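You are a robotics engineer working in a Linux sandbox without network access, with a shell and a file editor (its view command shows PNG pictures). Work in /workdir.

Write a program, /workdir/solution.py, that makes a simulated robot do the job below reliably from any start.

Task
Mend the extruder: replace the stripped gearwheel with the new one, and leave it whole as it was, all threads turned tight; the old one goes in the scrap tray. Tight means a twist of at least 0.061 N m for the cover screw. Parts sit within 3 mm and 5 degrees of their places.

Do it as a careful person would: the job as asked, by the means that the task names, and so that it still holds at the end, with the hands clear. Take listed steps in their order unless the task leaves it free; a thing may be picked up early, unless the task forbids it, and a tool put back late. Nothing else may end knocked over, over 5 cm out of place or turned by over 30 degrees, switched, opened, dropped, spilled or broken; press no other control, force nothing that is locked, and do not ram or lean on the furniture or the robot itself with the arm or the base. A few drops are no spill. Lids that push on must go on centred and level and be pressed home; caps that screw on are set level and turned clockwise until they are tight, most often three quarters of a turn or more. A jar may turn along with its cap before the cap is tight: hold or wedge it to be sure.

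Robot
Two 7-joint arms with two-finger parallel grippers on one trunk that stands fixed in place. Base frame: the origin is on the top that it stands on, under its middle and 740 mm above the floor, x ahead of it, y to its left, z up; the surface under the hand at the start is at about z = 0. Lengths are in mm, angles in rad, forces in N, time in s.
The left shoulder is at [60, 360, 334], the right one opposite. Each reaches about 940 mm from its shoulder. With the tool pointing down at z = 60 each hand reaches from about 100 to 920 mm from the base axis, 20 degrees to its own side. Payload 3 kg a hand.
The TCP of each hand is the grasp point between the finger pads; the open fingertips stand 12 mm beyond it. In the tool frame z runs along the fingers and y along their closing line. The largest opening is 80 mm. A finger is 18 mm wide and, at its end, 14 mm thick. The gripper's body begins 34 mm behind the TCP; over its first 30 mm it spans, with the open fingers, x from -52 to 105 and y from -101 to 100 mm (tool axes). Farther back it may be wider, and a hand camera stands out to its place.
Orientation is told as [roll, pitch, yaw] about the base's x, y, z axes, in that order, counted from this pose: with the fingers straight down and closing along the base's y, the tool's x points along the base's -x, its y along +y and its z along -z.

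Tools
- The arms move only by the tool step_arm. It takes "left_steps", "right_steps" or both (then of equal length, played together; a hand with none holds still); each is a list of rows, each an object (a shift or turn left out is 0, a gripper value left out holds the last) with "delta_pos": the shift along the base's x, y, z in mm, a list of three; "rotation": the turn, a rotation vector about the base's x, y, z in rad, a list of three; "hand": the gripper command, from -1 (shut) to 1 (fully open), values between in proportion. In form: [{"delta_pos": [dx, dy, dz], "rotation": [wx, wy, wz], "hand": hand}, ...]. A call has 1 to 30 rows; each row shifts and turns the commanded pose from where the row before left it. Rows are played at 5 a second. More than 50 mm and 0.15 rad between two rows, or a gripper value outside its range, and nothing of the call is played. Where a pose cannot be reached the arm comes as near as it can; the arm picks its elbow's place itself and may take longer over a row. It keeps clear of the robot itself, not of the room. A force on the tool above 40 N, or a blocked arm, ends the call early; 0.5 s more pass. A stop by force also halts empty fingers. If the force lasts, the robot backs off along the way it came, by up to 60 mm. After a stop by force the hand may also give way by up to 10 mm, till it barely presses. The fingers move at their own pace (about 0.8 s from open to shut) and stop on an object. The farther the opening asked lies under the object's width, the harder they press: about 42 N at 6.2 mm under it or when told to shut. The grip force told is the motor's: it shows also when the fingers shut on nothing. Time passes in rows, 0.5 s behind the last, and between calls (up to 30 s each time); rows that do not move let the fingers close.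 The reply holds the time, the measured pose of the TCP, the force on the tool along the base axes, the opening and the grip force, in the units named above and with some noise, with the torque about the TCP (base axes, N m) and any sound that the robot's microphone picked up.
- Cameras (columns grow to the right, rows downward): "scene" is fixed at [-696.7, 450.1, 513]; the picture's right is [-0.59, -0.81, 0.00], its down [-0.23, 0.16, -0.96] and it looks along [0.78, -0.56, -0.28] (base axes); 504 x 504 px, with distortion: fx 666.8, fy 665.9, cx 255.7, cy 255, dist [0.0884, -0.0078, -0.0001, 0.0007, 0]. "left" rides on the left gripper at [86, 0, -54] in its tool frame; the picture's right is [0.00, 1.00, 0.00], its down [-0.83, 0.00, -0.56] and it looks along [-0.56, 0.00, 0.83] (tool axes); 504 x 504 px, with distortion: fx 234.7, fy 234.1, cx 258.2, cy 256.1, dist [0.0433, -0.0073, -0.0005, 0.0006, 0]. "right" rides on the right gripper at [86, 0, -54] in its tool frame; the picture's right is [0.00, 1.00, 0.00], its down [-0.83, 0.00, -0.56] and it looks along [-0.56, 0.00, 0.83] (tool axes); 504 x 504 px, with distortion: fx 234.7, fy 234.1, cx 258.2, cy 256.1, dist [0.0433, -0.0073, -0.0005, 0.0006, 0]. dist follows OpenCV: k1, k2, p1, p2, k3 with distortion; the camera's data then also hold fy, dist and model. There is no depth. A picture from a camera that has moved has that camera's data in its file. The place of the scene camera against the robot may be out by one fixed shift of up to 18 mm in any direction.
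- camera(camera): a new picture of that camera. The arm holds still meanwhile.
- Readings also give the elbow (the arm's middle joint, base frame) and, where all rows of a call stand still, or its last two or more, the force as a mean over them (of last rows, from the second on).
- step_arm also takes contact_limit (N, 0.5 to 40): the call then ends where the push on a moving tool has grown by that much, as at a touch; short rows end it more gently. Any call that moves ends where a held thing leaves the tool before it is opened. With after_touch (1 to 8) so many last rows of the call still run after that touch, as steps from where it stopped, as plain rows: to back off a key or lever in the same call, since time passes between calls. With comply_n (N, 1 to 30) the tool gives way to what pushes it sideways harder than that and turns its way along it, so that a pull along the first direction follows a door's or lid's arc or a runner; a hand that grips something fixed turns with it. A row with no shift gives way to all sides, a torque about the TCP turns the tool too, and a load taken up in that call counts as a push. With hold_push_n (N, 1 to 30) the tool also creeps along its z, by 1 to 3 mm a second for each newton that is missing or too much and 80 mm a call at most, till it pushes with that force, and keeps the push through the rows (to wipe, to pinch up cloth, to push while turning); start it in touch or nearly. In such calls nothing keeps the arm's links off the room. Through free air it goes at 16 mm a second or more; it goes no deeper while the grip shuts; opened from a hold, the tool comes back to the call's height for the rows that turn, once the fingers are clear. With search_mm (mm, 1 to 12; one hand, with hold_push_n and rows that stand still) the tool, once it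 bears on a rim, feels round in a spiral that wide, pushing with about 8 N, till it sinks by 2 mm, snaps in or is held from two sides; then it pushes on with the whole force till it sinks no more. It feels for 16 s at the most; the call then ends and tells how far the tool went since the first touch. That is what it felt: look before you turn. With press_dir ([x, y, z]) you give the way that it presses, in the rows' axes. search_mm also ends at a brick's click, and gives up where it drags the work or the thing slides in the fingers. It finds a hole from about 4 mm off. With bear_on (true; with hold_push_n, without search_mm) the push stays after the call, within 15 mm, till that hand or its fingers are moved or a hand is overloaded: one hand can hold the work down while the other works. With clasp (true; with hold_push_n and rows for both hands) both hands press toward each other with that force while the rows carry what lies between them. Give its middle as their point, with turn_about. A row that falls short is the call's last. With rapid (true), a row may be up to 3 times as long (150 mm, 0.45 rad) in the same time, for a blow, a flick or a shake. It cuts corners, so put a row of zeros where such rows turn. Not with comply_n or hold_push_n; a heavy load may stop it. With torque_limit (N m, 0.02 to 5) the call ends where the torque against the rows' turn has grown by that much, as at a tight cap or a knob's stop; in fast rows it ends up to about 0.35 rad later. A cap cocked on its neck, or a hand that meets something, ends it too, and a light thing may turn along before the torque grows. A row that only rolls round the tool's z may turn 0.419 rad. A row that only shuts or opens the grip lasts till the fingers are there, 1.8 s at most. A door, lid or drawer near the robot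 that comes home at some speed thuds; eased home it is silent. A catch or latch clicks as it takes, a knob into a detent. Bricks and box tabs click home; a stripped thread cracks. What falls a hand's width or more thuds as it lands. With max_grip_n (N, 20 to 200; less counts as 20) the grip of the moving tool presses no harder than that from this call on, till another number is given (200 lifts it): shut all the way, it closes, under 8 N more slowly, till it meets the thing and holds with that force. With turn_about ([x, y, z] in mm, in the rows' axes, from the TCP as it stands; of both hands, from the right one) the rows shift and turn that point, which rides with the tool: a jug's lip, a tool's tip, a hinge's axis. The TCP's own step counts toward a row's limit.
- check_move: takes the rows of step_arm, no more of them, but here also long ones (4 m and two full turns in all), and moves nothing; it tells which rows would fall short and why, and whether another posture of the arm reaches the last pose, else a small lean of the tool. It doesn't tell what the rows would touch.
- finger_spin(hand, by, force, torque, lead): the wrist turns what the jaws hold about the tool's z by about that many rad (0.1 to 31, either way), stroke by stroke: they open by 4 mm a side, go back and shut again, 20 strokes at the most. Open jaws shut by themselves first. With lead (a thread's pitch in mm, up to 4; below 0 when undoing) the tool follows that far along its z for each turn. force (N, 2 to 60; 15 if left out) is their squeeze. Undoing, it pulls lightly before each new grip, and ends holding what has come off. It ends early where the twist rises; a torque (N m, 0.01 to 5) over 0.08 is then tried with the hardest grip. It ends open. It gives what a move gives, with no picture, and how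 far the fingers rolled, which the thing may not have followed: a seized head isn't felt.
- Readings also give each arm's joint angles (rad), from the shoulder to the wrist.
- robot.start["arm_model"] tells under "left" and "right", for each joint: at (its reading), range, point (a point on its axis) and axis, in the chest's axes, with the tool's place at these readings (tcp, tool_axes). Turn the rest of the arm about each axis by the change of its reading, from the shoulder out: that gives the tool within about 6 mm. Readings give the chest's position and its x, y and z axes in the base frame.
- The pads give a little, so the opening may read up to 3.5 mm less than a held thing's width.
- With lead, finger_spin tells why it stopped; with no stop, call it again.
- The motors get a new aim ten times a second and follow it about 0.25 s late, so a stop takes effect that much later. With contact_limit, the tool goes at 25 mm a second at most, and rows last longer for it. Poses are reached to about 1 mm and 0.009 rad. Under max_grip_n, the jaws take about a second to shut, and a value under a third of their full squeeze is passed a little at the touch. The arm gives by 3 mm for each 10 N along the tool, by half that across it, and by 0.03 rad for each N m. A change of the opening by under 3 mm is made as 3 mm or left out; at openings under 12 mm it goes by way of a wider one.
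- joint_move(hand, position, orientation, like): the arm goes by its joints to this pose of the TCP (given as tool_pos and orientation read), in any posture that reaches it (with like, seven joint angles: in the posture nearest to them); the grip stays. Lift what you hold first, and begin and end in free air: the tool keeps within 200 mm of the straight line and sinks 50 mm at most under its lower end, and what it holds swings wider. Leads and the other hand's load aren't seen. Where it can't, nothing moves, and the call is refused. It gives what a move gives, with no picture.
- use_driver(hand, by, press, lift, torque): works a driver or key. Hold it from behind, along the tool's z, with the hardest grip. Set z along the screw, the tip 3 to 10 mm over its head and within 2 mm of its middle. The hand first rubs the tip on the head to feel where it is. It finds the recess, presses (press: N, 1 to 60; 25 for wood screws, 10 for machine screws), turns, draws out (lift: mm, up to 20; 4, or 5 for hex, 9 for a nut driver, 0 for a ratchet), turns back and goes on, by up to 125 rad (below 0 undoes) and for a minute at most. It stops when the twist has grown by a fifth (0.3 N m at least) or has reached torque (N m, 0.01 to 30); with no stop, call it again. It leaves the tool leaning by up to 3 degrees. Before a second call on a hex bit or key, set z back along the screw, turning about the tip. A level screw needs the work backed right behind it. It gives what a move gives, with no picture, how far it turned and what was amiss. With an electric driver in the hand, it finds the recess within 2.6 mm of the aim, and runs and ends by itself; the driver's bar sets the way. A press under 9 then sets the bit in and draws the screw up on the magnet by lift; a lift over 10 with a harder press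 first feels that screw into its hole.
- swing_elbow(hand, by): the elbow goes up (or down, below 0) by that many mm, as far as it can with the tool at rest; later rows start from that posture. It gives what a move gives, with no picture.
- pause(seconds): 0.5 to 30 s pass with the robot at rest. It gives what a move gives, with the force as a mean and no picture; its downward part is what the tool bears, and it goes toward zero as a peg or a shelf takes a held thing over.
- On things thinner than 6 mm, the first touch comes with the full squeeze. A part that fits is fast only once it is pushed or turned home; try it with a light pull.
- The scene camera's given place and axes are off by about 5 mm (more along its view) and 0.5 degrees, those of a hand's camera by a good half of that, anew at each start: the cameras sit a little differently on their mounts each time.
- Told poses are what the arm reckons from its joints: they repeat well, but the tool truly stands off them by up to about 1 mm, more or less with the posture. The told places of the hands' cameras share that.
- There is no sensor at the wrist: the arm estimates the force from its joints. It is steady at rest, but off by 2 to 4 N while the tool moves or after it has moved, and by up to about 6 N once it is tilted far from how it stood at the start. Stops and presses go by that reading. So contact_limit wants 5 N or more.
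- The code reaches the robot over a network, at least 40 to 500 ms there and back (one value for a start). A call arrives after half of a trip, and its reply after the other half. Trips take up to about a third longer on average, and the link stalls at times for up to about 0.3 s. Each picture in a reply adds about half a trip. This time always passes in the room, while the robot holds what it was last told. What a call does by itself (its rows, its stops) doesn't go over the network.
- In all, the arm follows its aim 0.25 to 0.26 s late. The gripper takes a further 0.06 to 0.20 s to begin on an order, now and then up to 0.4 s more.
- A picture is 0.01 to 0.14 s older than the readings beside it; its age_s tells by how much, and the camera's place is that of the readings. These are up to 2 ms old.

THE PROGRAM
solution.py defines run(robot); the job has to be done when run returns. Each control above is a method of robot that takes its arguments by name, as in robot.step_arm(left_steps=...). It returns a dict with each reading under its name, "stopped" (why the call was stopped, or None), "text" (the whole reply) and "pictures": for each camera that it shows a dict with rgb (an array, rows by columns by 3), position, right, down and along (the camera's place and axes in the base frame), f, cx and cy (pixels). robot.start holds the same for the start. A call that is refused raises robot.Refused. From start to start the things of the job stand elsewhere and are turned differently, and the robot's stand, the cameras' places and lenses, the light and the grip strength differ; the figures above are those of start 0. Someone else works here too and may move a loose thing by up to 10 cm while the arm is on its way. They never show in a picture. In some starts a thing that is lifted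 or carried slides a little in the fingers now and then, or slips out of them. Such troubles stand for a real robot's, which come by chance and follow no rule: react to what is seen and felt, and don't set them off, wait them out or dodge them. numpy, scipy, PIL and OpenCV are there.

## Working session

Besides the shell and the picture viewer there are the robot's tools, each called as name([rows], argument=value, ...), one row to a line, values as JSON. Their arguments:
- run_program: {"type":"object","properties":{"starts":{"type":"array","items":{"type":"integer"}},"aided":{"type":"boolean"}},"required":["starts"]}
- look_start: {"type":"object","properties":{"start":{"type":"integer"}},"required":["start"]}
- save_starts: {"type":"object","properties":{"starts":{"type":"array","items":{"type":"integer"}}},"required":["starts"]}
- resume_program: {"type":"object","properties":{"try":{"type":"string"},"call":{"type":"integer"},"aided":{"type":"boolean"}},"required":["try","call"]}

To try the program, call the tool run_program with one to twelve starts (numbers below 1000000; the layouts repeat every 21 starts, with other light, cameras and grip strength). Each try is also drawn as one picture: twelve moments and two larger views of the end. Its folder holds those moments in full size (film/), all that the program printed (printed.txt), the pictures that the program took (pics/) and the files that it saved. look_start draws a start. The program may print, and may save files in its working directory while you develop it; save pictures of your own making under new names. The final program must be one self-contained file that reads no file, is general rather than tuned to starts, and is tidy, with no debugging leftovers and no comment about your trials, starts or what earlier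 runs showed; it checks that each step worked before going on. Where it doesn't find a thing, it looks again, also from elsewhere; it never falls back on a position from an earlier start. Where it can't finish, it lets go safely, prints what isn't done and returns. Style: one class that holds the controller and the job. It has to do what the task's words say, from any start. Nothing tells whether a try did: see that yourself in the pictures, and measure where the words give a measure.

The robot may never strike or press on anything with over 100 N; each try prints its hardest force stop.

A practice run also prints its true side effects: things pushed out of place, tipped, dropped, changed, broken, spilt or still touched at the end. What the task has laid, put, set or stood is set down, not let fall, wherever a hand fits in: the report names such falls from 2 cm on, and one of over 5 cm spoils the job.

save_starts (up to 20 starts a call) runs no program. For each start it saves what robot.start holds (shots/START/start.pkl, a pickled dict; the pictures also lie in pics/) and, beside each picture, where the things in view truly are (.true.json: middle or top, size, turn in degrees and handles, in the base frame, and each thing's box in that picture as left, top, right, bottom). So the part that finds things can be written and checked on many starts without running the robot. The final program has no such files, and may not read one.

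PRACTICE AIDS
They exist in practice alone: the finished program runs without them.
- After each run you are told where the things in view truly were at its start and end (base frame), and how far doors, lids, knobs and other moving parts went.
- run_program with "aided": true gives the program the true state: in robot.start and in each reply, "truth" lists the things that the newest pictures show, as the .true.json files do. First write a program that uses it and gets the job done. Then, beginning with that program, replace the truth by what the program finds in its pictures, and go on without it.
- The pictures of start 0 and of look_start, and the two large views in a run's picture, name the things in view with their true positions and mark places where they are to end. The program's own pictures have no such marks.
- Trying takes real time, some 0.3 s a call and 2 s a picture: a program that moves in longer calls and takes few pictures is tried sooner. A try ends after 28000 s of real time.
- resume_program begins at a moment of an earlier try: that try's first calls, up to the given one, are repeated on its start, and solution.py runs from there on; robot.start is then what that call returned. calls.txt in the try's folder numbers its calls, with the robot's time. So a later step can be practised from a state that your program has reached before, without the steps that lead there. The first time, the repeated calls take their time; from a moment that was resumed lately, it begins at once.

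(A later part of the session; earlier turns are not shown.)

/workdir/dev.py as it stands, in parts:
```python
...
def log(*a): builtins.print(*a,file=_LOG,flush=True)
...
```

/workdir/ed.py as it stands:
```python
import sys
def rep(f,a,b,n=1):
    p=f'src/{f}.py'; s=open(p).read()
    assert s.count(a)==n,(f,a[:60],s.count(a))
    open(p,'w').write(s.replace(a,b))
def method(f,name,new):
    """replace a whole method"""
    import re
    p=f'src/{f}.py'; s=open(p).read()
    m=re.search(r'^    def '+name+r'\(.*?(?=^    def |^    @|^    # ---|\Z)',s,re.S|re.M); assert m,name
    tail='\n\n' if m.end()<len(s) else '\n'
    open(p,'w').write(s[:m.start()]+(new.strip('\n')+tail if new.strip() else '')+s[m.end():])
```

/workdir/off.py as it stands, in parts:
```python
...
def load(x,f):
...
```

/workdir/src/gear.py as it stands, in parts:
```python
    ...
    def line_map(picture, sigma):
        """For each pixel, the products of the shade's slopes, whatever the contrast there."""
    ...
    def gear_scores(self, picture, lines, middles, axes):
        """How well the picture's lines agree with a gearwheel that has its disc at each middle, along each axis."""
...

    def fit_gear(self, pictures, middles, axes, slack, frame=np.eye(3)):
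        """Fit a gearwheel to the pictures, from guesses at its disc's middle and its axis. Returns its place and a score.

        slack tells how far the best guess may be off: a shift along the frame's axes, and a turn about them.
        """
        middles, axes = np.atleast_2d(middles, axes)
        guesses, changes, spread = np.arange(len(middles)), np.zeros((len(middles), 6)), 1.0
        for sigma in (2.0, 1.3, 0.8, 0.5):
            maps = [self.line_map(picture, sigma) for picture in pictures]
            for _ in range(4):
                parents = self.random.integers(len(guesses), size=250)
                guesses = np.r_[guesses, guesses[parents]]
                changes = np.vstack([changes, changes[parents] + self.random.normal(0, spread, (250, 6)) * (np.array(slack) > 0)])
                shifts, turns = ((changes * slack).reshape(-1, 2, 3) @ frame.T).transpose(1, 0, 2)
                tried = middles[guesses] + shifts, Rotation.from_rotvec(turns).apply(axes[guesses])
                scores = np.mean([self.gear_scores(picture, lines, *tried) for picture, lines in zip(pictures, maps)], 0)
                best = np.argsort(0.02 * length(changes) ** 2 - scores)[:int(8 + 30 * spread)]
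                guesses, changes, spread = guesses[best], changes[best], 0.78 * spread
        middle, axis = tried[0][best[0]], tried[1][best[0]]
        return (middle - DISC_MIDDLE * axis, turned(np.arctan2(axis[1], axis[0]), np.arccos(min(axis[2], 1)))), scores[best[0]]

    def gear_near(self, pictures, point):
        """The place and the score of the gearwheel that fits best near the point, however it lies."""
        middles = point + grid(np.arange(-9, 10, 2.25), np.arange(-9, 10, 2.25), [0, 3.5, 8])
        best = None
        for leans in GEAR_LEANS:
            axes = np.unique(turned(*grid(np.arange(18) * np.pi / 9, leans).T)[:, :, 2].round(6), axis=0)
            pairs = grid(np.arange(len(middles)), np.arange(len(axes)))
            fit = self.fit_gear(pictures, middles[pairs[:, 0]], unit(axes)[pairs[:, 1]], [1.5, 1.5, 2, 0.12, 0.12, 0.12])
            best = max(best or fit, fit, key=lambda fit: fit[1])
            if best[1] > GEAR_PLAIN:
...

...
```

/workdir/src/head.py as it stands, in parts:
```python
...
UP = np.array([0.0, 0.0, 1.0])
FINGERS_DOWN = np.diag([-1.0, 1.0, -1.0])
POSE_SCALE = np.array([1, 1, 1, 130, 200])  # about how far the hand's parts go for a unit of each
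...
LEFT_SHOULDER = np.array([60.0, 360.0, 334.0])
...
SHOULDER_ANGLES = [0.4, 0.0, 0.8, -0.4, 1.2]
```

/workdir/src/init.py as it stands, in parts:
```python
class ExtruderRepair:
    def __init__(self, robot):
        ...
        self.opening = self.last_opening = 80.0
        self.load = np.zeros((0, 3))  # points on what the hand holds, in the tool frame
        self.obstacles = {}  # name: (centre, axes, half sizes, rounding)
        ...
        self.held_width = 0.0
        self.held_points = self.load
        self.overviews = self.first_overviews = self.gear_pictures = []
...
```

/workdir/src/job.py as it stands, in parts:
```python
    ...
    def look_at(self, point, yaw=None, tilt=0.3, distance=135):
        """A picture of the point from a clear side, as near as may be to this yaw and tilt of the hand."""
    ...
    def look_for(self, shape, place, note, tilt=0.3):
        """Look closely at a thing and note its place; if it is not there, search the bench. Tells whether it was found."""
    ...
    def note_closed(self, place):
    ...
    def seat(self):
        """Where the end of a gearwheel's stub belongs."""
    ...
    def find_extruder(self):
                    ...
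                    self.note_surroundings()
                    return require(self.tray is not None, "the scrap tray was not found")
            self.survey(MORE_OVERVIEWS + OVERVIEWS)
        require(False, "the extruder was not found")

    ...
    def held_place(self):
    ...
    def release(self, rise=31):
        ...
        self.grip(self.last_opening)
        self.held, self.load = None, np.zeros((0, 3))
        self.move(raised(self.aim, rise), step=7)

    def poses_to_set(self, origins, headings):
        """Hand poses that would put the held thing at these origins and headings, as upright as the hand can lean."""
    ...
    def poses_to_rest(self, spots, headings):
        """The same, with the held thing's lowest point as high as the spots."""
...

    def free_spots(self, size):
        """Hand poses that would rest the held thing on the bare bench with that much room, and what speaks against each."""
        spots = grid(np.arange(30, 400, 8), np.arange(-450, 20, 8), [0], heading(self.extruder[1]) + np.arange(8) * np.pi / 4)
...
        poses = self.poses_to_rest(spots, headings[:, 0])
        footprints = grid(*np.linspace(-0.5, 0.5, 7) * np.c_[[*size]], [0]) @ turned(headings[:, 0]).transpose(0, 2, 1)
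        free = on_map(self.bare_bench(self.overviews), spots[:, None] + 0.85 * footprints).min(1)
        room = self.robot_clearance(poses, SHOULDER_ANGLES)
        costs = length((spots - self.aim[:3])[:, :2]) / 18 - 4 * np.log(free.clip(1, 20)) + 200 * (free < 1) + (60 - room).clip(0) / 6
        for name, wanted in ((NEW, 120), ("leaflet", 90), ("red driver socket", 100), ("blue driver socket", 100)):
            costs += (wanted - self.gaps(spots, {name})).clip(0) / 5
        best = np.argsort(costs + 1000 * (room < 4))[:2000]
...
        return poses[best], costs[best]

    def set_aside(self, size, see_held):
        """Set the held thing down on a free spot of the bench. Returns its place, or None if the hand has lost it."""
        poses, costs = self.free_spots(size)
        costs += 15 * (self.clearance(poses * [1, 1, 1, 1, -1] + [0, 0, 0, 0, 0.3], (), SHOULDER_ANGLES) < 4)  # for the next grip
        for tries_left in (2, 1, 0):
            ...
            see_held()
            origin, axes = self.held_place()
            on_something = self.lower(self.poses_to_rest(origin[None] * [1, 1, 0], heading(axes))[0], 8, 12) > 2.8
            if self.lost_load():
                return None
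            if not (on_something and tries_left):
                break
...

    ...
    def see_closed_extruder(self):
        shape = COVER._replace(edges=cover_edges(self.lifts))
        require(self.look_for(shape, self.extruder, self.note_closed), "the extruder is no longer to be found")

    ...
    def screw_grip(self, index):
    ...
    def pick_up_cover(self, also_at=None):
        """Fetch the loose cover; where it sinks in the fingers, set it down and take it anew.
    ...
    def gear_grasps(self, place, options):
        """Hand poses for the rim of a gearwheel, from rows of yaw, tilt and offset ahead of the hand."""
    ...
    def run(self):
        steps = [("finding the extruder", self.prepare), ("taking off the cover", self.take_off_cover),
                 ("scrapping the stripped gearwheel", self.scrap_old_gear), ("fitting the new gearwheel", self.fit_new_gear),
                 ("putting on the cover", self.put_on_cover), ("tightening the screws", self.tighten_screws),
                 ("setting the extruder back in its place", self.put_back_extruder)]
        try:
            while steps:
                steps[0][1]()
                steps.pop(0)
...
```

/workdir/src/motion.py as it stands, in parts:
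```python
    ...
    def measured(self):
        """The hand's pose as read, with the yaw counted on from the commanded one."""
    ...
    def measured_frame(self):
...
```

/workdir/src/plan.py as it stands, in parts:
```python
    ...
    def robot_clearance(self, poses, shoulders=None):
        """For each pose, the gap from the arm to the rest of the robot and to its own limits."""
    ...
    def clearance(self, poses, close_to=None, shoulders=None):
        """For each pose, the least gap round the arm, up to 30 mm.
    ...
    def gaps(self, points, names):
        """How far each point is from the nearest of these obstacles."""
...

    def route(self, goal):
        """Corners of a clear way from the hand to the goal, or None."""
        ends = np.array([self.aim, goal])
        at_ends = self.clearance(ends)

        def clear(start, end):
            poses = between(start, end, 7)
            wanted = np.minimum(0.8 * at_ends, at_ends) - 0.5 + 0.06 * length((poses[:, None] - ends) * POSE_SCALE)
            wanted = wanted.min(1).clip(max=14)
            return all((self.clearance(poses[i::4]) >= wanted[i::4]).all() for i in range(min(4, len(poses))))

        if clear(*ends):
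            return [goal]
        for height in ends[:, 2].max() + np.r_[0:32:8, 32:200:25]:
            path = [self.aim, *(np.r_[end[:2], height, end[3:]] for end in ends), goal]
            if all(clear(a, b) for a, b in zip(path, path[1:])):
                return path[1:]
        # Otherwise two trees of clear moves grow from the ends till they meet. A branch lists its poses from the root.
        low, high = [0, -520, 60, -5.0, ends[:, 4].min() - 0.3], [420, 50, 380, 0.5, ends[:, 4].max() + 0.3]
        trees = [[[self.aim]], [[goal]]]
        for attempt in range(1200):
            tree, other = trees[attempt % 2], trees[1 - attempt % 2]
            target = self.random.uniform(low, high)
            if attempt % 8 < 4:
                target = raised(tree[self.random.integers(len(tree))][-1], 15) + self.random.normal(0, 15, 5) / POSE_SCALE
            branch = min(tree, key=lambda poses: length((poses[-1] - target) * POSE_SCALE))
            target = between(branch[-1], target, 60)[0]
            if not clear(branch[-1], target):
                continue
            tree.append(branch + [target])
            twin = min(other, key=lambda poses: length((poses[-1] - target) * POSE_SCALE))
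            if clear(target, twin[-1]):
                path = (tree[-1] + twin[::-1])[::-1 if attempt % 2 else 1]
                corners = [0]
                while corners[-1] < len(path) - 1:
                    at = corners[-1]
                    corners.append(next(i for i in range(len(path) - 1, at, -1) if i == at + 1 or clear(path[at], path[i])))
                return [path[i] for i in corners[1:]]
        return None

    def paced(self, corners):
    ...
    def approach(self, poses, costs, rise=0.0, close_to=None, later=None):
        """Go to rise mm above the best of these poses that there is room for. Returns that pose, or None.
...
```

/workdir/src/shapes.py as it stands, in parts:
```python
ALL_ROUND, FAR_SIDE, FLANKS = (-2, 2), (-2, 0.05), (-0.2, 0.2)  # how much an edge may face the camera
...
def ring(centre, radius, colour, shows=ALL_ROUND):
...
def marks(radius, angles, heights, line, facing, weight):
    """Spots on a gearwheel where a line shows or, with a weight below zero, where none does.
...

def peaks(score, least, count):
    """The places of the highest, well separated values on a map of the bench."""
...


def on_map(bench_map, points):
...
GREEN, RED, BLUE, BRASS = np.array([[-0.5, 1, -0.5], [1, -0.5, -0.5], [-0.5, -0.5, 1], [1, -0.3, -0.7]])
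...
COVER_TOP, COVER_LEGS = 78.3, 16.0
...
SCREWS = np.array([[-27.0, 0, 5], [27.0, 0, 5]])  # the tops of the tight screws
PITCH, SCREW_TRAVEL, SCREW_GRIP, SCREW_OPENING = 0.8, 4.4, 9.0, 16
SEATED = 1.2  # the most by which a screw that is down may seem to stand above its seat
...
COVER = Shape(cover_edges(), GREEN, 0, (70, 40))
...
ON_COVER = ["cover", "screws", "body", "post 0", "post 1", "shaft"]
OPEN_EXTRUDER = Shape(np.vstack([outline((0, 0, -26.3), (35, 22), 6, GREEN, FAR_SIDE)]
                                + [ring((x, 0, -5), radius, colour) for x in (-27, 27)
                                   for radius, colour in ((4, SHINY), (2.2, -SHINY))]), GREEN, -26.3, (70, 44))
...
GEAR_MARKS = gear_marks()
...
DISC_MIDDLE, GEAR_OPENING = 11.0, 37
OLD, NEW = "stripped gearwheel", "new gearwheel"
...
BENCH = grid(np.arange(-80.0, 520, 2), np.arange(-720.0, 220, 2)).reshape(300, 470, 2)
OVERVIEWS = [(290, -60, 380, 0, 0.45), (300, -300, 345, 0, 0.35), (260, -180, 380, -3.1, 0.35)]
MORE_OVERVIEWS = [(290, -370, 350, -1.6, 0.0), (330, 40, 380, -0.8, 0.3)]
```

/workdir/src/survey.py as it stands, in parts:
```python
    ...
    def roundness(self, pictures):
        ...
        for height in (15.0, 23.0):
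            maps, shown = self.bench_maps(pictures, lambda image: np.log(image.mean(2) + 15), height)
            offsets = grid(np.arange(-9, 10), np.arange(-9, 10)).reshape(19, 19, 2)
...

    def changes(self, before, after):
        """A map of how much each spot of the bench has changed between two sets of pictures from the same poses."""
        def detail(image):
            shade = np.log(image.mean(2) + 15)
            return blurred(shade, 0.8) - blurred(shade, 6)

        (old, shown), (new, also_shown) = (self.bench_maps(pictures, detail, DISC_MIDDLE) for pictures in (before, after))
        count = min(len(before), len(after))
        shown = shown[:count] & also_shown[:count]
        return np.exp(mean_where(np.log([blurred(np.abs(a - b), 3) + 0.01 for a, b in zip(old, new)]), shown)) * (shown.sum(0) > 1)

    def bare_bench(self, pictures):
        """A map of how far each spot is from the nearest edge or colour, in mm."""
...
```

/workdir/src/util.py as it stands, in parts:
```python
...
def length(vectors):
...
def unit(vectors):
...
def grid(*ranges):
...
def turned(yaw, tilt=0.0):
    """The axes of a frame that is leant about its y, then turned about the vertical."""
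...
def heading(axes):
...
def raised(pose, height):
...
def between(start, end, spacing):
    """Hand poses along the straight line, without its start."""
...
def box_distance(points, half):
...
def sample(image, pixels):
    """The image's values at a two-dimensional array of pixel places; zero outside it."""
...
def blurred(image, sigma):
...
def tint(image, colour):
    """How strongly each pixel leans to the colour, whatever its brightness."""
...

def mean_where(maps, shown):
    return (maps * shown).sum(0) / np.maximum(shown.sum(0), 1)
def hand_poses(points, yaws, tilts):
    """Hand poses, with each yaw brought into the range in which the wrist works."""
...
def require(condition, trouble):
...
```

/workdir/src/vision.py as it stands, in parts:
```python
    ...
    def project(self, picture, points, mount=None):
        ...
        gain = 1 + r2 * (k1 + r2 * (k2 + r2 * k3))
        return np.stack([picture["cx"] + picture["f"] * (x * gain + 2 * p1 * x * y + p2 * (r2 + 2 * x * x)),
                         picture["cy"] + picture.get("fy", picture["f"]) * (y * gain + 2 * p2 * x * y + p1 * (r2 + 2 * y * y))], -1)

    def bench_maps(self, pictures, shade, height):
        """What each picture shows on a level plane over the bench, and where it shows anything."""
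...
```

```bash
cd /workdir && mkdir -p old/src_040 && cp src/*.py old/src_040/ && python3 dg.py 040 | sed -E 's/ weak[0-9.]+//g; s/(ref )+/ref /g'
```

```text
040_start71 survey 
  take_off_cover@48 ts(0 7.10) [4.0,0.2] ts(1 6.85) [4.3,4.5] survey lift_offC gripC set_aside t13.0 
  scrap_old_gear@317 find grip put_in_tray t24.2 find 
  fit_new_gear@377 find grip insert feel_home t72.5 t66.1 t66.1 find 
  put_on_cover@452 pick_upC findC seeC gripC seatC feel_home t77.6 t75.2 
  tighten_screws@505 ts(0 -6.50) [-0.2,4.3] ts(1 -6.50) [-0.2,-0.2] ts(1 -1.00) TQ ts(0 -1.00) TQ [-0.1,0.2] shift_extruder The extruder is mended. 
  withdraw@779 END 379 782.6
040_start72 survey 
  take_off_cover@41 ts(0 7.10) [4.4,0.4] ts(1 6.60) [4.3,4.9] survey lift_offC gripC set_aside t13.7 
  scrap_old_gear@271 find g1.17 g0.92 g0.85 g0.82 g1.27 g0.69 g0.54 g0.62 grip g1.31 g1.11 g0.98 put_in_tray g1.42 t25.1 find g1.49 
  fit_new_gear@361 find grip g1.34 g1.40 insert g1.50 feel_home t67.4 t67.4 find g1.34 g0.88 g0.75 g0.85 g1.39 g0.85 g0.61 g0.88 
  put_on_cover@440 pick_upC findC seeC ref gripC seatC feel_home t77.7 t75.7 
  tighten_screws@497 ts(0 -6.50) [0.1,4.4] ts(1 -6.50) [0,0] ts(1 -1.00) TQ ts(0 -1.00) TQ [0.5,0.6] shift_extruder gripC The extruder is mended. 
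  withdraw@760 END 409 762.9
040_start74 survey 
  take_off_cover@37 ts(0 7.10) [4.5,0.3] ts(1 6.72) [4.2,4.2] survey lift_offC gripC set_aside t13.7 
  scrap_old_gear@257 find grip put_in_tray t24.5 find 
  fit_new_gear@304 find grip insert feel_home t67.0 t67.0 find 
  put_on_cover@353 pick_upC findC seeC gripC seatC feel_home t76.1 t76.0 
  tighten_screws@395 ts(0 -6.50) [0.3,4.5] ts(1 -6.50) [0.3,0.1] ts(1 -1.12) TQ ts(0 -1.37) ts(0 -1.00) TQ [0.1,0.2] shift_extruder The extruder is mended. 
  withdraw@677 END 404 679.1
040_start75 survey 
  take_off_cover@39 ts(0 7.10) [4.4,0.1] ts(1 6.98) [4.2,4.7] survey lift_offC gripC set_aside t13.4 
  scrap_old_gear@270 find g1.54 grip put_in_tray t24.1 find 
  fit_new_gear@318 find grip insert feel_home t73.5 t74.3 t74.2 t74.3 t67.3 t67.3 find 
  put_on_cover@391 pick_upC findC seeC gripC seatC feel_home t76.3 t76.3 
  tighten_screws@431 ts(0 -6.50) [0.2,4.5] ts(1 -6.50) [0.3,0.1] ts(1 -1.12) TQ ts(0 -1.37) TQ [-0.3,-0.1] shift_extruder gripC The extruder is mended. 
  withdraw@692 END 408 694.7
040_start76 survey 
  take_off_cover@39 ts(0 7.10) [4.5,0.5] ts(1 6.48) [4.4,4.7] survey lift_offC gripC set_aside t13.6 
  scrap_old_gear@261 find g1.54 grip g1.36 g1.41 put_in_tray t25.6 find 
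  fit_new_gear@309 find g1.45 grip ref g1.47 insert feel_home t66.2 find 
  put_on_cover@367 pick_upC findC seeC gripC seatC feel_home t76.1 t75.9 
  tighten_screws@408 ts(0 -6.50) [-0.1,4.3] ts(1 -6.50) [0,0.1] ts(1 -1.12) TQ ts(0 -1.00) TQ [0.5,0.7] shift_extruder The extruder is mended. 
  withdraw@647 END 380 650.2
040_start77 survey 
  take_off_cover@36 ts(0 7.10) [4.5,0.4] ts(1 6.60) [4.4,4.9] survey lift_offC gripC set_aside t13.6 
  scrap_old_gear@248 find g1.49 grip g1.48 put_in_tray t24.3 find 
  fit_new_gear@293 find grip insert feel_home t74.0 t67.0 t67.0 find 
  put_on_cover@353 pick_upC findC seeC gripC seatC feel_home t75.7 t75.7 
  tighten_screws@394 ts(0 -6.50) [0,4.3] ts(1 -6.50) [0,0.1] ts(1 -1.12) TQ ts(0 -1.00) TQ [0.5,0.5] shift_extruder gripC The extruder is mended. 
  withdraw@635 END 397 637.4
040_start78 survey 
  take_off_cover@48 ts(0 7.10) [4.7,0.7] ts(1 6.23) [4.6,5.0] survey lift_offC gripC set_aside t16.1 
  scrap_old_gear@313 find g1.51 grip g1.39 g1.25 put_in_tray t24.1 find 
  fit_new_gear@375 find g1.35 g1.20 g0.48 g1.14 g1.32 g0.86 g0.49 g0.93 grip g1.49 g1.27 g1.32 insert g1.51 feel_home t68.3 find g1.44 g1.12 g0.78 g1.06 g1.51 
  put_on_cover@498 survey pick_upC findC seeC gripC seatC feel_home t75.8 t75.8 
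  tighten_screws@575 ts(0 -6.50) [0.1,4.3] ts(1 -6.50) [0.2,-0.2] ts(1 -1.00) TQ ts(0 -1.25) ts(0 -1.00) TQ [0.5,0.5] shift_extruder The extruder is mended. 
  withdraw@914 END 426 917.4
040_start86 survey survey shift_extruder gripC approach=None 
  take_off_cover@96 ts(0 7.10) ref [4.2,0.2] ts(1 6.85) [4.6,3.8] survey lift_offC gripC ref approach=None set_aside t13.3 
  scrap_old_gear@379 survey find g1.45 grip g1.39 g1.25 g1.49 put_in_tray ref t24.7 find 
  fit_new_gear@455 find grip insert feel_home t73.8 t74.7 t74.4 t74.3 t74.4 t74.3 t67.6 t67.5 find 
  put_on_cover@544 pick_upC findC seeC gripC approach=None seatC feel_home t78.7 t78.7 t83.5 t78.9 t78.7 t83.4 t83.5 t78.2 t76.6 
  tighten_screws@610 ts(0 -6.50) [0,4.2] ts(1 -6.50) [0.1,0] ts(1 -1.00) ref TQ ts(0 -1.12) TQ [0,-0.2] shift_extruder gripC approach=None The extruder is mended. 
  withdraw@932 END 579 935.8
```

```bash
cd /workdir && for f in head util shapes init motion plan vision survey gear job tail; do awk -v f=$f 'length>120{print f":"NR": "$0}' src/$f.py; done | cut -c1-200; python3 -c "import black" ; python3 -c "import autopep8"; python3 -c "import pycodestyle"
```

```text
shapes:29:     heads = [ring(top + lift * UP, 4.1, -GREEN, FAR_SIDE if lift > SEATED else ALL_ROUND) for top, lift in zip(SCREWS, lifts)]
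shapes:54:                  marks(14.7, far, face, outward, facing, -0.3), marks(13.6, near, [11 - 5.6 * way], axial, (0, way, 0.15), -0.6),
plan:42:         points = np.vstack([self.body_points, fingers, fingers * [1, -1, 1], self.load[:None if close_to is None else 0]])
plan:86:                 target = raised(tree[self.random.integers(len(tree))][-1], 15) + self.random.normal(0, 15, 5) / POSE_SCALE
plan:98:                     corners.append(next(i for i in range(len(path) - 1, at, -1) if i == at + 1 or clear(path[at], path[i])))
vision:51:                          picture["cy"] + picture.get("fy", picture["f"]) * (y * gain + 2 * p2 * x * y + p1 * (r2 + 2 * y * y))], -1)
vision:77:         shown = (sample(picture["clear"], pixels[:, None])[:, 0] > 0.5) & (edges[:, 9] < facing) & (facing < edges[:, 10])
vision:135:             inside, outside = (sample(green, self.project(picture, tops.reshape(-1, 1, 3) + radius * arc)) for radius in (3.8, 5.0))
survey:5:         """The place at this height where the shape's edges fit best, within reach of where it was last seen, or None."""
survey:48:             score = cv2.blur(sample(steps, (points - BENCH[0, 0])[..., ::-1] / 2), (210, 1), borderType=cv2.BORDER_CONSTANT)
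survey:76:         (old, shown), (new, also_shown) = (self.bench_maps(pictures, detail, DISC_MIDDLE) for pictures in (before, after))
survey:79:         return np.exp(mean_where(np.log([blurred(np.abs(a - b), 3) + 0.01 for a, b in zip(old, new)]), shown)) * (shown.sum(0) > 1)
survey:85:         colours, _ = self.bench_maps(pictures, lambda image: np.ptp(blurred(image, 1), axis=2) / (image.mean(2) + 15), 1.0)
gear:25:         facing = GEAR_MARKS[:, 6] * np.cos(angle) * np.sqrt(1.001 - rise ** 2) + GEAR_MARKS[:, 7] * rise + GEAR_MARKS[:, 8]
gear:29:         """Fit a gearwheel to the pictures, from guesses at its disc's middle and its axis. Returns its place and a score.
gear:40:                 changes = np.vstack([changes, changes[parents] + self.random.normal(0, spread, (250, 6)) * (np.array(slack) > 0)])
gear:43:                 scores = np.mean([self.gear_scores(picture, lines, *tried) for picture, lines in zip(pictures, maps)], 0)
gear:47:         return (middle - DISC_MIDDLE * axis, turned(np.arctan2(axis[1], axis[0]), np.arccos(min(axis[2], 1)))), scores[best[0]]
gear:56:             fit = self.fit_gear(pictures, middles[pairs[:, 0]], unit(axes)[pairs[:, 1]], [1.5, 1.5, 2, 0.12, 0.12, 0.12])
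gear:65:         return np.median([sample(tint(picture["image"], BRASS), self.project(picture, points[None])) for picture in pictures])
job:27:         """Look closely at a thing and note its place; if it is not there, search the bench. Tells whether it was found."""
job:96:                 pictures = [self.look_at(place[0], yaw, tilt) for yaw, tilt in ((-4.6, 0), (-3, 0), (-1.6, 0), (0, 0), (-0.4, 0.5))]
job:99:                     self.note_closed(self.fit(pictures + self.overviews, COVER.edges, place, reach=14, calibrate=True)[0])
job:182:         """Hand poses that would rest the held thing on the bare bench with that much room, and what speaks against each."""
job:183:         spots = grid(np.arange(30, 400, 8), np.arange(-450, 20, 8), [0], heading(self.extruder[1]) + np.arange(8) * np.pi / 4)
job:184:         spots, headings = np.hsplit(spots[(self.gaps(spots[:, :3], self.obstacles) > 30) & (length(spots[:, :2] - LEFT_SHOULDER[:2]) > 390)], [3])
job:189:         costs = length((spots - self.aim[:3])[:, :2]) / 18 - 4 * np.log(free.clip(1, 20)) + 200 * (free < 1) + (60 - room).clip(0) / 6
job:199:         costs += 15 * (self.clearance(poses * [1, 1, 1, 1, -1] + [0, 0, 0, 0, 0.3], (), SHOULDER_ANGLES) < 4)  # for the next grip
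job:277:         plan = [(start, end, {}) for start, end in zip(heights.clip(0, SCREW_TRAVEL), heights[1:].clip(0, SCREW_TRAVEL + 1))]
job:323:         """Hand poses for two edges of the cover, from rows of an offset along it, a turn from its heading, and a tilt."""
job:327:         poses = hand_poses(origin - 4 * axes[:, 2] + offset[:, None] * axes[:, 0], np.arctan2(-lines[:, 0], lines[:, 1]), tilt)
job:332:         """Take the cover by its edges, so that it can be set level, here or at a second place. Tells whether the hand has it."""
job:377:         slid, slid_seen = max((self.fit(pictures, COVER.edges, (origin - drop * UP, axes), [3, 3, 3, 0.08, 0.08, 0.03], 11)
job:386:         """From just above the extruder, put the held cover on and let go. Tells whether it went on; if not, it stays held."""
job:403:             return min(np.median(self.robot_clearance(hand_poses(np.tile(self.screw_grip(index) + shift, (len(yaws), 1)), yaws, 0),
job:414:         """Carry the closed extruder by its cover, just above the bench, to this place. Tells whether it stands there."""
job:444:             stayed, came = (self.fit(pictures, OPEN_EXTRUDER.edges, (origin + lift * UP, axes), [3, 3, 0, 0, 0, 0.03], 9)[1][0]
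job:464:         self.lifts = np.full(2, SCREW_TRAVEL * (origin[2] > COVER_TOP - 5))  # on the extruder, the screws stand on its posts
job:511:             over_body = box_distance((origin - self.extruder[0]) @ self.extruder[1] * [1, 1, 0], np.array([30, 18, 1])) < 0
job:532:             if self.pick_up_cover(self.extruder) and self.approach(self.poses_to_set(origin, heading(axes)), 0, 28, ON_COVER) is not None:
job:544:         require(self.look_for(shape, self.extruder, self.note_extruder, 0.5), "the open extruder is no longer to be found")
job:548:         colours, shown = self.bench_maps(self.overviews, lambda image: np.ptp(blurred(image, 1.5), axis=2) / (image.mean(2) + 15), 15.0)
job:551:             score += 6 * self.changes(self.first_overviews, self.overviews).clip(0, 0.1) - length(BENCH - last_seen[:2]) / 1000
job:557:         """Look from above and aslant for this gearwheel near the point, and note its place. Tells whether it is there."""
job:606:             at_seat = self.clearance(self.gear_grasps((self.seat(), np.eye(3)), options[::3]), close_to, SHOULDER_ANGLES)
job:624:         (origin, axes), _ = self.fit_gear(self.gear_pictures + [picture], middle, axis, [1, 1, 1] + [0 if level else 0.05] * 3)
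job:648:         middle, axis = np.array([origin + DISC_MIDDLE * axes[:, 2] - self.measured()[:3], axes[:, 2]]) @ self.measured_frame()
job:652:         """Check whether the gearwheel has slid in the fingers since they shut, and allow for it. Tells whether it has."""
job:771:                  ("scrapping the stripped gearwheel", self.scrap_old_gear), ("fitting the new gearwheel", self.fit_new_gear),Traceback (most recent call last):
  File "<string>", line 1, in <module>
    import black
ModuleNotFoundError: No module named 'black'
Traceback (most recent call last):
  File "<string>", line 1, in <module>
    import autopep8
ModuleNotFoundError: No module named 'autopep8'
Traceback (most recent call last):
  File "<string>", line 1, in <module>
    import pycodestyle
ModuleNotFoundError: No module named 'pycodestyle'
```

```bash
cd /workdir && cat > tmp/tidy1.py <<'E'
from ed import *
rep('shapes','''    heads = [ring(top + lift * UP, 4.1, -GREEN, FAR_SIDE if lift > SEATED else ALL_ROUND) for top, lift in zip(SCREWS, lifts)]
''','''    heads = [ring(top + lift * UP, 4.1, -GREEN, FAR_SIDE if lift > SEATED else ALL_ROUND)
             for top, lift in zip(SCREWS, lifts)]
''')
rep('shapes','''marks(14.7, far, face, outward, facing, -0.3), marks(13.6''','''marks(14.7, far, face, outward, facing, -0.3),
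                 marks(13.6''')
rep('util','''def mean_where(maps, shown):''','''def colourfulness(image, sigma):
    return np.ptp(blurred(image, sigma), axis=2) / (image.mean(2) + 15)


def log_shade(image):
    return np.log(image.mean(2) + 15)


def mean_where(maps, shown):''')
rep('plan','''        points = np.vstack([self.body_points, fingers, fingers * [1, -1, 1], self.load[:None if close_to is None else 0]])
''','''        load = self.load if close_to is None else NO_POINTS
        points = np.vstack([self.body_points, fingers, fingers * [1, -1, 1], load])
''')
rep('head','''FINGERS_DOWN = ''','''NO_POINTS = np.zeros((0, 3))
FINGERS_DOWN = ''')
rep('init','self.load = np.zeros((0, 3))','self.load = NO_POINTS')
rep('init','self.held_points = self.load','self.held_points = NO_POINTS')
rep('job','self.held, self.load = None, np.zeros((0, 3))','self.held, self.load = None, NO_POINTS')
method('plan','route','''
    def route(self, goal):
        """Corners of a clear way from the hand to the goal, or None."""
        ends = np.array([self.aim, goal])
        at_ends = self.clearance(ends)

        def clear(start, end):
            poses = between(start, end, 7)
            wanted = np.minimum(0.8 * at_ends, at_ends) - 0.5 + 0.06 * length((poses[:, None] - ends) * POSE_SCALE)
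            wanted = wanted.min(1).clip(max=14)
            return all((self.clearance(poses[i::4]) >= wanted[i::4]).all() for i in range(min(4, len(poses))))

        if clear(*ends):
            return [goal]
        for height in ends[:, 2].max() + np.r_[0:32:8, 32:200:25]:
            path = [self.aim, *(np.r_[end[:2], height, end[3:]] for end in ends), goal]
            if all(clear(a, b) for a, b in zip(path, path[1:])):
                return path[1:]
        path = self.winding_route(ends, clear)
        if path is None:
            return None
        corners, at = [], 0
        while at < len(path) - 1:
            at = next(i for i in range(len(path) - 1, at, -1) if i == at + 1 or clear(path[at], path[i]))
            corners.append(path[at])
        return corners

    def winding_route(self, ends, clear):
        """Grow two trees of clear moves from the ends till they meet. Returns the poses on that way, or None."""
        def nearest(tree, pose):
            return min(tree, key=lambda branch: length((branch[-1] - pose) * POSE_SCALE))

        low, high = [0, -520, 60, -5.0, ends[:, 4].min() - 0.3], [420, 50, 380, 0.5, ends[:, 4].max() + 0.3]
        trees = [[[end]] for end in ends]  # a branch lists its poses from the root
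        for attempt in range(1200):
            tree, other = trees[attempt % 2], trees[1 - attempt % 2]
            target = self.random.uniform(low, high)
            if attempt % 8 < 4:
                tip = tree[self.random.integers(len(tree))][-1]
                target = raised(tip, 15) + self.random.normal(0, 15, 5) / POSE_SCALE
            branch = nearest(tree, target)
            target = between(branch[-1], target, 60)[0]
            if clear(branch[-1], target):
                tree.append(branch + [target])
                twin = nearest(other, target)
                if clear(target, twin[-1]):
                    return (tree[-1] + twin[::-1])[::-1 if attempt % 2 else 1]
        return None
''')
rep('vision','''        return np.stack([picture["cx"] + picture["f"] * (x * gain + 2 * p1 * x * y + p2 * (r2 + 2 * x * x)),
                         picture["cy"] + picture.get("fy", picture["f"]) * (y * gain + 2 * p2 * x * y + p1 * (r2 + 2 * y * y))], -1)
''','''        u = x * gain + 2 * p1 * x * y + p2 * (r2 + 2 * x * x)
        v = y * gain + 2 * p2 * x * y + p1 * (r2 + 2 * y * y)
        return np.stack([picture["cx"] + picture["f"] * u, picture["cy"] + picture.get("fy", picture["f"]) * v], -1)
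''')
rep('vision','''        shown = (sample(picture["clear"], pixels[:, None])[:, 0] > 0.5) & (edges[:, 9] < facing) & (facing < edges[:, 10])
''','''        in_view = sample(picture["clear"], pixels[:, None])[:, 0] > 0.5
        shown = in_view & (edges[:, 9] < facing) & (facing < edges[:, 10])
''')
rep('vision','''            inside, outside = (sample(green, self.project(picture, tops.reshape(-1, 1, 3) + radius * arc)) for radius in (3.8, 5.0))
''','''            inside, outside = (sample(green, self.project(picture, tops.reshape(-1, 1, 3) + radius * arc))
                               for radius in (3.8, 5.0))
''')
rep('survey','''"""The place at this height where the shape's edges fit best, within reach of where it was last seen, or None."""''','''"""The place at this height where the shape's edges fit best, not too far from last_seen, or None."""''')
rep('survey','''            score = cv2.blur(sample(steps, (points - BENCH[0, 0])[..., ::-1] / 2), (210, 1), borderType=cv2.BORDER_CONSTANT)
''','''            score = cv2.blur(on_map(steps, points), (210, 1), borderType=cv2.BORDER_CONSTANT)
''')
rep('survey','self.bench_maps(pictures, lambda image: np.log(image.mean(2) + 15), height)','self.bench_maps(pictures, log_shade, height)')
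method('survey','changes','''
    def changes(self, before, after):
        """A map of how much each spot of the bench has changed between two sets of pictures from the same poses."""
        def detail(image):
            return blurred(log_shade(image), 0.8) - blurred(log_shade(image), 6)

        old, shown = self.bench_maps(before, detail, DISC_MIDDLE)
        new, also_shown = self.bench_maps(after, detail, DISC_MIDDLE)
        differences = np.log([blurred(np.abs(a - b), 3) + 0.01 for a, b in zip(old, new)])
        shown = shown[:len(differences)] & also_shown[:len(differences)]
        return np.exp(mean_where(differences, shown)) * (shown.sum(0) > 1)
''')
rep('survey','lambda image: np.ptp(blurred(image, 1), axis=2) / (image.mean(2) + 15), 1.0)','lambda image: colourfulness(image, 1), 1.0)')
rep('job','lambda image: np.ptp(blurred(image, 1.5), axis=2) / (image.mean(2) + 15), 15.0)','lambda image: colourfulness(image, 1.5), 15.0)')
rep('gear','''        facing = GEAR_MARKS[:, 6] * np.cos(angle) * np.sqrt(1.001 - rise ** 2) + GEAR_MARKS[:, 7] * rise + GEAR_MARKS[:, 8]
        return (strength * (3 * facing).clip(0, 1)) @ GEAR_MARKS[:, 9]
''','''        from_side, from_end, from_anywhere, weight = GEAR_MARKS[:, 6:].T
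        facing = from_side * np.cos(angle) * np.sqrt(1.001 - rise ** 2) + from_end * rise + from_anywhere
        return (strength * (3 * facing).clip(0, 1)) @ weight
''')
method('gear','fit_gear','''
    def fit_gear(self, pictures, middles, axes, slack, frame=np.eye(3)):
        """Fit a gearwheel to the pictures, from guesses at its disc's middle and its axis.

        slack tells how far the best guess may be off: a shift along the frame's axes, and a turn about them.
        Returns the place and a score.
        """
        middles, axes = np.atleast_2d(middles, axes)
        guesses, changes, spread = np.arange(len(middles)), np.zeros((len(middles), 6)), 1.0
        for sigma in (2.0, 1.3, 0.8, 0.5):
            maps = [self.line_map(picture, sigma) for picture in pictures]
            for _ in range(4):
                parents = self.random.integers(len(guesses), size=250)
                offspring = changes[parents] + self.random.normal(0, spread, (250, 6)) * (np.array(slack) > 0)
                guesses, changes = np.r_[guesses, guesses[parents]], np.vstack([changes, offspring])
                shifts, turns = ((changes * slack).reshape(-1, 2, 3) @ frame.T).transpose(1, 0, 2)
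                tried = middles[guesses] + shifts, Rotation.from_rotvec(turns).apply(axes[guesses])
                scores = np.mean([self.gear_scores(*pair, *tried) for pair in zip(pictures, maps)], 0)
                best = np.argsort(0.02 * length(changes) ** 2 - scores)[:int(8 + 30 * spread)]
                guesses, changes, spread = guesses[best], changes[best], 0.78 * spread
        middle, axis = tried[0][best[0]], tried[1][best[0]]
        upright = turned(np.arctan2(axis[1], axis[0]), np.arccos(min(axis[2], 1)))
        return (middle - DISC_MIDDLE * axis, upright), scores[best[0]]
'''.replace('upright','own_axes'))
rep('gear','''            pairs = grid(np.arange(len(middles)), np.arange(len(axes)))
            fit = self.fit_gear(pictures, middles[pairs[:, 0]], unit(axes)[pairs[:, 1]], [1.5, 1.5, 2, 0.12, 0.12, 0.12])
''','''            spot, lean = grid(np.arange(len(middles)), np.arange(len(axes))).T
            fit = self.fit_gear(pictures, middles[spot], unit(axes)[lean], [1.5, 1.5, 2, 0.12, 0.12, 0.12])
''')
rep('gear','''        return np.median([sample(tint(picture["image"], BRASS), self.project(picture, points[None])) for picture in pictures])
''','''        return np.median([sample(tint(picture["image"], BRASS), self.project(picture, points[None]))
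                          for picture in pictures])
''')
rep('job','''"""Look closely at a thing and note its place; if it is not there, search the bench. Tells whether it was found."""''','''"""Look closely at a thing, or else search the bench for it, and note its place. Tells whether it was found."""''')
rep('job','''                pictures = [self.look_at(place[0], yaw, tilt) for yaw, tilt in ((-4.6, 0), (-3, 0), (-1.6, 0), (0, 0), (-0.4, 0.5))]
''','''                pictures = [self.look_at(place[0], yaw, tilt) for yaw, tilt in ALL_SIDES]
''')
rep('shapes','''(330, 40, 380, -0.8, 0.3)]
''','''(330, 40, 380, -0.8, 0.3)]
ALL_SIDES = [(-4.6, 0), (-3, 0), (-1.6, 0), (0, 0), (-0.4, 0.5)]  # yaws and tilts from which to look at one thing
''')
rep('job','''                    self.note_closed(self.fit(pictures + self.overviews, COVER.edges, place, reach=14, calibrate=True)[0])
''','''                    place, _ = self.fit(pictures + self.overviews, COVER.edges, place, reach=14, calibrate=True)
                    self.note_closed(place)
''')
rep('job','''                    return require(self.tray is not None, "the scrap tray was not found")
''','''                    require(self.tray is not None, "the scrap tray was not found")
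                    return
''')
method('job','free_spots','''
    def free_spots(self, size):
        """Hand poses that would rest the held thing on a bare patch of that size, and what speaks against each."""
        headings = heading(self.extruder[1]) + np.arange(8) * np.pi / 4
        spots = grid(np.arange(30, 400, 8), np.arange(-450, 20, 8), [0], headings)
        usable = (self.gaps(spots[:, :3], self.obstacles) > 30) & (length(spots[:, :2] - LEFT_SHOULDER[:2]) > 390)
        spots, headings = spots[usable, :3], spots[usable, 3]
        poses = self.poses_to_rest(spots, headings)
        footprints = grid(*np.linspace(-0.5, 0.5, 7) * np.c_[[*size]], [0]) @ turned(headings).transpose(0, 2, 1)
        free = on_map(self.bare_bench(self.overviews), spots[:, None] + 0.85 * footprints).min(1)
        room = self.robot_clearance(poses, SHOULDER_ANGLES)
        costs = (length((spots - self.aim[:3])[:, :2]) / 18 - 4 * np.log(free.clip(1, 20)) + 200 * (free < 1)
                 + (60 - room).clip(0) / 6)
        for name, wanted in ((NEW, 120), ("leaflet", 90), ("red driver socket", 100), ("blue driver socket", 100)):
            costs += (wanted - self.gaps(spots, {name})).clip(0) / 5
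        best = np.argsort(costs + 1000 * (room < 4))[:2000]
        best = best[self.gaps(spots[best, None] + footprints[best], self.obstacles).min(1) > 10]
        return poses[best], costs[best]
''')
rep('job','''        costs += 15 * (self.clearance(poses * [1, 1, 1, 1, -1] + [0, 0, 0, 0, 0.3], (), SHOULDER_ANGLES) < 4)  # for the next grip
''','''        next_grips = poses * [1, 1, 1, 1, -1] + [0, 0, 0, 0, 0.3]
        costs += 15 * (self.clearance(next_grips, (), SHOULDER_ANGLES) < 4)
''')
rep('job','''        plan = [(start, end, {}) for start, end in zip(heights.clip(0, SCREW_TRAVEL), heights[1:].clip(0, SCREW_TRAVEL + 1))]
''','''        starts, ends = heights.clip(0, SCREW_TRAVEL), heights[1:].clip(0, SCREW_TRAVEL + 1)
        plan = [(start, end, {}) for start, end in zip(starts, ends)]
''')
rep('job','''"""Hand poses for two edges of the cover, from rows of an offset along it, a turn from its heading, and a tilt."""''','''"""Hand poses for two edges of the cover, from rows of offset along it, turn from its heading, and tilt."""''')
rep('job','''        poses = hand_poses(origin - 4 * axes[:, 2] + offset[:, None] * axes[:, 0], np.arctan2(-lines[:, 0], lines[:, 1]), tilt)
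''','''        points = origin - 4 * axes[:, 2] + offset[:, None] * axes[:, 0]
        poses = hand_poses(points, np.arctan2(-lines[:, 0], lines[:, 1]), tilt)
''')
rep('job','''        """Take the cover by its edges, so that it can be set level, here or at a second place. Tells whether the hand has it."""
''','''        """Take the cover by its sides or ends, so that it can be set level, here and at a second place.

        Tells whether the hand has it.
        """
''')
rep('job','''        slid, slid_seen = max((self.fit(pictures, COVER.edges, (origin - drop * UP, axes), [3, 3, 3, 0.08, 0.08, 0.03], 11)
                               for drop in ((0, 6, 12) if near_seen[0] < 0.55 else (0,))), key=lambda fit: fit[1][0])
''','''        fits = [self.fit(pictures, COVER.edges, (origin - drop * UP, axes), [3, 3, 3, 0.08, 0.08, 0.03], 11)
                for drop in ((0, 6, 12) if near_seen[0] < 0.55 else (0,))]
        slid, slid_seen = max(fits, key=lambda fit: fit[1][0])
''')
rep('job','''"""From just above the extruder, put the held cover on and let go. Tells whether it went on; if not, it stays held."""''','''"""From just above the extruder, put the held cover on. Tells whether it went on; if not, it stays held."""''')
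rep('job','''            return min(np.median(self.robot_clearance(hand_poses(np.tile(self.screw_grip(index) + shift, (len(yaws), 1)), yaws, 0),
                                                      SHOULDER_ANGLES)) for index in (0, 1))
''','''            spots = [np.tile(self.screw_grip(index) + shift, (len(yaws), 1)) for index in (0, 1)]
            return min(np.median(self.robot_clearance(hand_poses(spot, yaws, 0), SHOULDER_ANGLES)) for spot in spots)
''')
rep('job','''"""Carry the closed extruder by its cover, just above the bench, to this place. Tells whether it stands there."""''','''"""Carry the closed extruder by its cover, just above the bench, to this place. Tells whether it is there."""''')
rep('job','''            stayed, came = (self.fit(pictures, OPEN_EXTRUDER.edges, (origin + lift * UP, axes), [3, 3, 0, 0, 0, 0.03], 9)[1][0]
                            for lift in (0, 28))
''','''            stayed, came = (self.fit(pictures, OPEN_EXTRUDER.edges, place, [3, 3, 0, 0, 0, 0.03], 9)[1][0]
                            for place in ((origin, axes), (origin + 28 * UP, axes)))
''')
rep('job','''        self.lifts = np.full(2, SCREW_TRAVEL * (origin[2] > COVER_TOP - 5))  # on the extruder, the screws stand on its posts
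''','''        self.lifts = np.full(2, SCREW_TRAVEL * (origin[2] > COVER_TOP - 5))  # the extruder's posts push the screws up
''')
rep('job','''            over_body = box_distance((origin - self.extruder[0]) @ self.extruder[1] * [1, 1, 0], np.array([30, 18, 1])) < 0
''','''            over_body = (np.abs((origin - self.extruder[0]) @ self.extruder[1])[:2] < [30, 18]).all()
''')
rep('job','''            if self.pick_up_cover(self.extruder) and self.approach(self.poses_to_set(origin, heading(axes)), 0, 28, ON_COVER) is not None:
''','''            well_held = self.pick_up_cover(self.extruder)
            if well_held and self.approach(self.poses_to_set(origin, heading(axes)), 0, 28, ON_COVER) is not None:
''')
rep('job','''        require(self.look_for(shape, self.extruder, self.note_extruder, 0.5), "the open extruder is no longer to be found")''','''        require(self.look_for(shape, self.extruder, self.note_extruder, 0.5), "the open extruder was not found")''')
rep('job','''"the extruder is no longer to be found"''','''"the closed extruder was not found"''')
rep('job','''            score += 6 * self.changes(self.first_overviews, self.overviews).clip(0, 0.1) - length(BENCH - last_seen[:2]) / 1000
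''','''            score += 6 * self.changes(self.first_overviews, self.overviews).clip(0, 0.1)
            score -= length(BENCH - last_seen[:2]) / 1000
''')
rep('job','''"""Look from above and aslant for this gearwheel near the point, and note its place. Tells whether it is there."""''','''"""Look from above and aslant for this gearwheel near the point, and note it. Tells whether it is there."""''')
rep('job','''            at_seat = self.clearance(self.gear_grasps((self.seat(), np.eye(3)), options[::3]), close_to, SHOULDER_ANGLES)
            unfit = np.tile(np.repeat(at_seat.reshape(-1, len(tilts)).max(0) < 4, 3), len(options) // (3 * len(tilts)))
            costs = np.abs(options) @ [0, 10, 0.6] + 30 * unfit
''','''            at_seat = self.gear_grasps((self.seat(), np.eye(3)), options[::3])
            room = self.clearance(at_seat, close_to, SHOULDER_ANGLES).reshape(-1, len(tilts)).max(0)
            costs = np.abs(options) @ [0, 10, 0.6] + 30 * np.isin(options[:, 1], tilts[room < 4])
''')
rep('job','''        (origin, axes), _ = self.fit_gear(self.gear_pictures + [picture], middle, axis, [1, 1, 1] + [0 if level else 0.05] * 3)
''','''        slack = [1, 1, 1] + [0 if level else 0.05] * 3
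        (origin, axes), _ = self.fit_gear(self.gear_pictures + [picture], middle, axis, slack)
''')
rep('job','''        origin, axes = self.held_place()
        (origin, axes), score = self.fit_gear([self.picture()], origin + DISC_MIDDLE * axes[:, 2], axes[:, 2],
                                              [2.5, 0.4, 2.5, 0, 0.15, 0], self.measured_frame())
        middle, axis = np.array([origin + DISC_MIDDLE * axes[:, 2] - self.measured()[:3], axes[:, 2]]) @ self.measured_frame()
''','''        held, frame = self.held_place(), self.measured_frame()
        place, score = self.fit_gear([self.picture()], disc(held), held[1][:, 2], [2.5, 0.4, 2.5, 0, 0.15, 0], frame)
        middle, axis = (disc(place) - self.measured()[:3]) @ frame, place[1][:, 2] @ frame
''')
rep('shapes','''def peaks(score, least, count):''','''def disc(place):
    """The middle of the toothed disc of a gearwheel at this place."""
    return place[0] + DISC_MIDDLE * place[1][:, 2]


def peaks(score, least, count):''')
rep('job','''"""Check whether the gearwheel has slid in the fingers since they shut, and allow for it. Tells whether it has."""''','''"""Tell whether the gearwheel has slid in the fingers since they shut, and allow for it."""''')
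rep('job','''        steps = [("finding the extruder", self.prepare), ("taking off the cover", self.take_off_cover),
                 ("scrapping the stripped gearwheel", self.scrap_old_gear), ("fitting the new gearwheel", self.fit_new_gear),
                 ("putting on the cover", self.put_on_cover), ("tightening the screws", self.tighten_screws),
''','''        steps = [("finding the extruder", self.prepare),
                 ("taking off the cover", self.take_off_cover),
                 ("scrapping the stripped gearwheel", self.scrap_old_gear),
                 ("fitting the new gearwheel", self.fit_new_gear),
                 ("putting on the cover", self.put_on_cover),
                 ("tightening the screws", self.tighten_screws),
''')
E
python3 tmp/tidy1.py 2>&1 | tail -3 || true; PYTHONPATH=. python3 tmp/tidy1.py; grep -n "DISC_MIDDLE \* axes\|require(False" src/*.py
```

```text
src/job.py:78:        self.obstacles[name] = (origin + DISC_MIDDLE * axes[:, 2], axes, np.zeros(3), 13.5)
src/job.py:106:        require(False, "the extruder was not found")
src/job.py:272:        require(False, "a cover screw is out of reach")
src/job.py:310:                require(False, "a cover screw did not come undone")
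src/job.py:321:                require(False, "a cover screw did not go down")
src/job.py:493:        require(False, "the cover was not found with its top showing")
src/job.py:513:        require(False, "the cover could not be picked up")
src/job.py:526:        require(False, "the cover kept slipping out of the fingers")
src/job.py:537:            require(False, "the cover did not come off")
src/job.py:552:        require(False, "the cover did not go on")
src/job.py:588:        last_seen = origin + DISC_MIDDLE * axes[:, 2]
src/job.py:599:        require(False, f"the {name} was not found")
src/job.py:608:            return hand_poses(origin + DISC_MIDDLE * axes[:, 2] + reach, yaw, tilt)
src/job.py:609:        poses = hand_poses(origin + DISC_MIDDLE * axes[:, 2] + 8 * turned(yaw, tilt)[:, :, 2], yaw, tilt)
src/job.py:634:        middle, level = origin + DISC_MIDDLE * axes[:, 2], axes[2, 2] > 0.996
src/job.py:643:        middle = origin + DISC_MIDDLE * axes[:, 2]
src/job.py:647:        if left > 2.5 or not self.hold((middle - DISC_MIDDLE * axes[:, 2], axes), GEAR_POINTS, (18, 35)):
src/job.py:672:        middle, axes = origin + DISC_MIDDLE * axes[:, 2] + [x, 0, z], turned(0.0, lean) @ axes
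src/job.py:674:        self.note_held((self.measured()[:3] + frame @ (middle - DISC_MIDDLE * axes[:, 2]), frame @ axes))
src/job.py:702:        require(False, "the scrap tray could not be reached")
src/job.py:713:        require(False, "the stripped gearwheel did not get into the tray")
src/job.py:755:        require(False, "the new gearwheel did not go in")
src/motion.py:74:        require(False, "something stays between the fingers")Traceback (most recent call last):
  File "/workdir/tmp/tidy1.py", line 2, in <module>
    rep('shapes','''    heads = [ring(top + lift * UP, 4.1, -GREEN, FAR_SIDE if lift > SEATED else ALL_ROUND) for top, lift in zip(SCREWS, lifts)]
    ~~~^^^^^^^^^^^^^^^^^^^^^^^^^^^^^^^^^^^^^^^^^^^^^^^^^^^^^^^^^^^^^^^^^^^^^^^^^^^^^^^^^^^^^^^^^^^^^^^^^^^^^^^^^^^^^^^^^^^^^^^^^^^^^^^^^^^^^^^^^^^
    ''','''    heads = [ring(top + lift * UP, 4.1, -GREEN, FAR_SIDE if lift > SEATED else ALL_ROUND)
    ^^^^^^^^^^^^^^^^^^^^^^^^^^^^^^^^^^^^^^^^^^^^^^^^^^^^^^^^^^^^^^^^^^^^^^^^^^^^^^^^^^^^^^^^^^^^^^^^
                 for top, lift in zip(SCREWS, lifts)]
                 ^^^^^^^^^^^^^^^^^^^^^^^^^^^^^^^^^^^^
    ''')
    ^^^^
  File "/workdir/ed.py", line 4, in rep
    assert s.count(a)==n,(f,a[:60],s.count(a))
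           ^^^^^^^^^^^^^
AssertionError: ('shapes', '    heads = [ring(top + lift * UP, 4.1, -GREEN, FAR_SIDE if ', 0)
```

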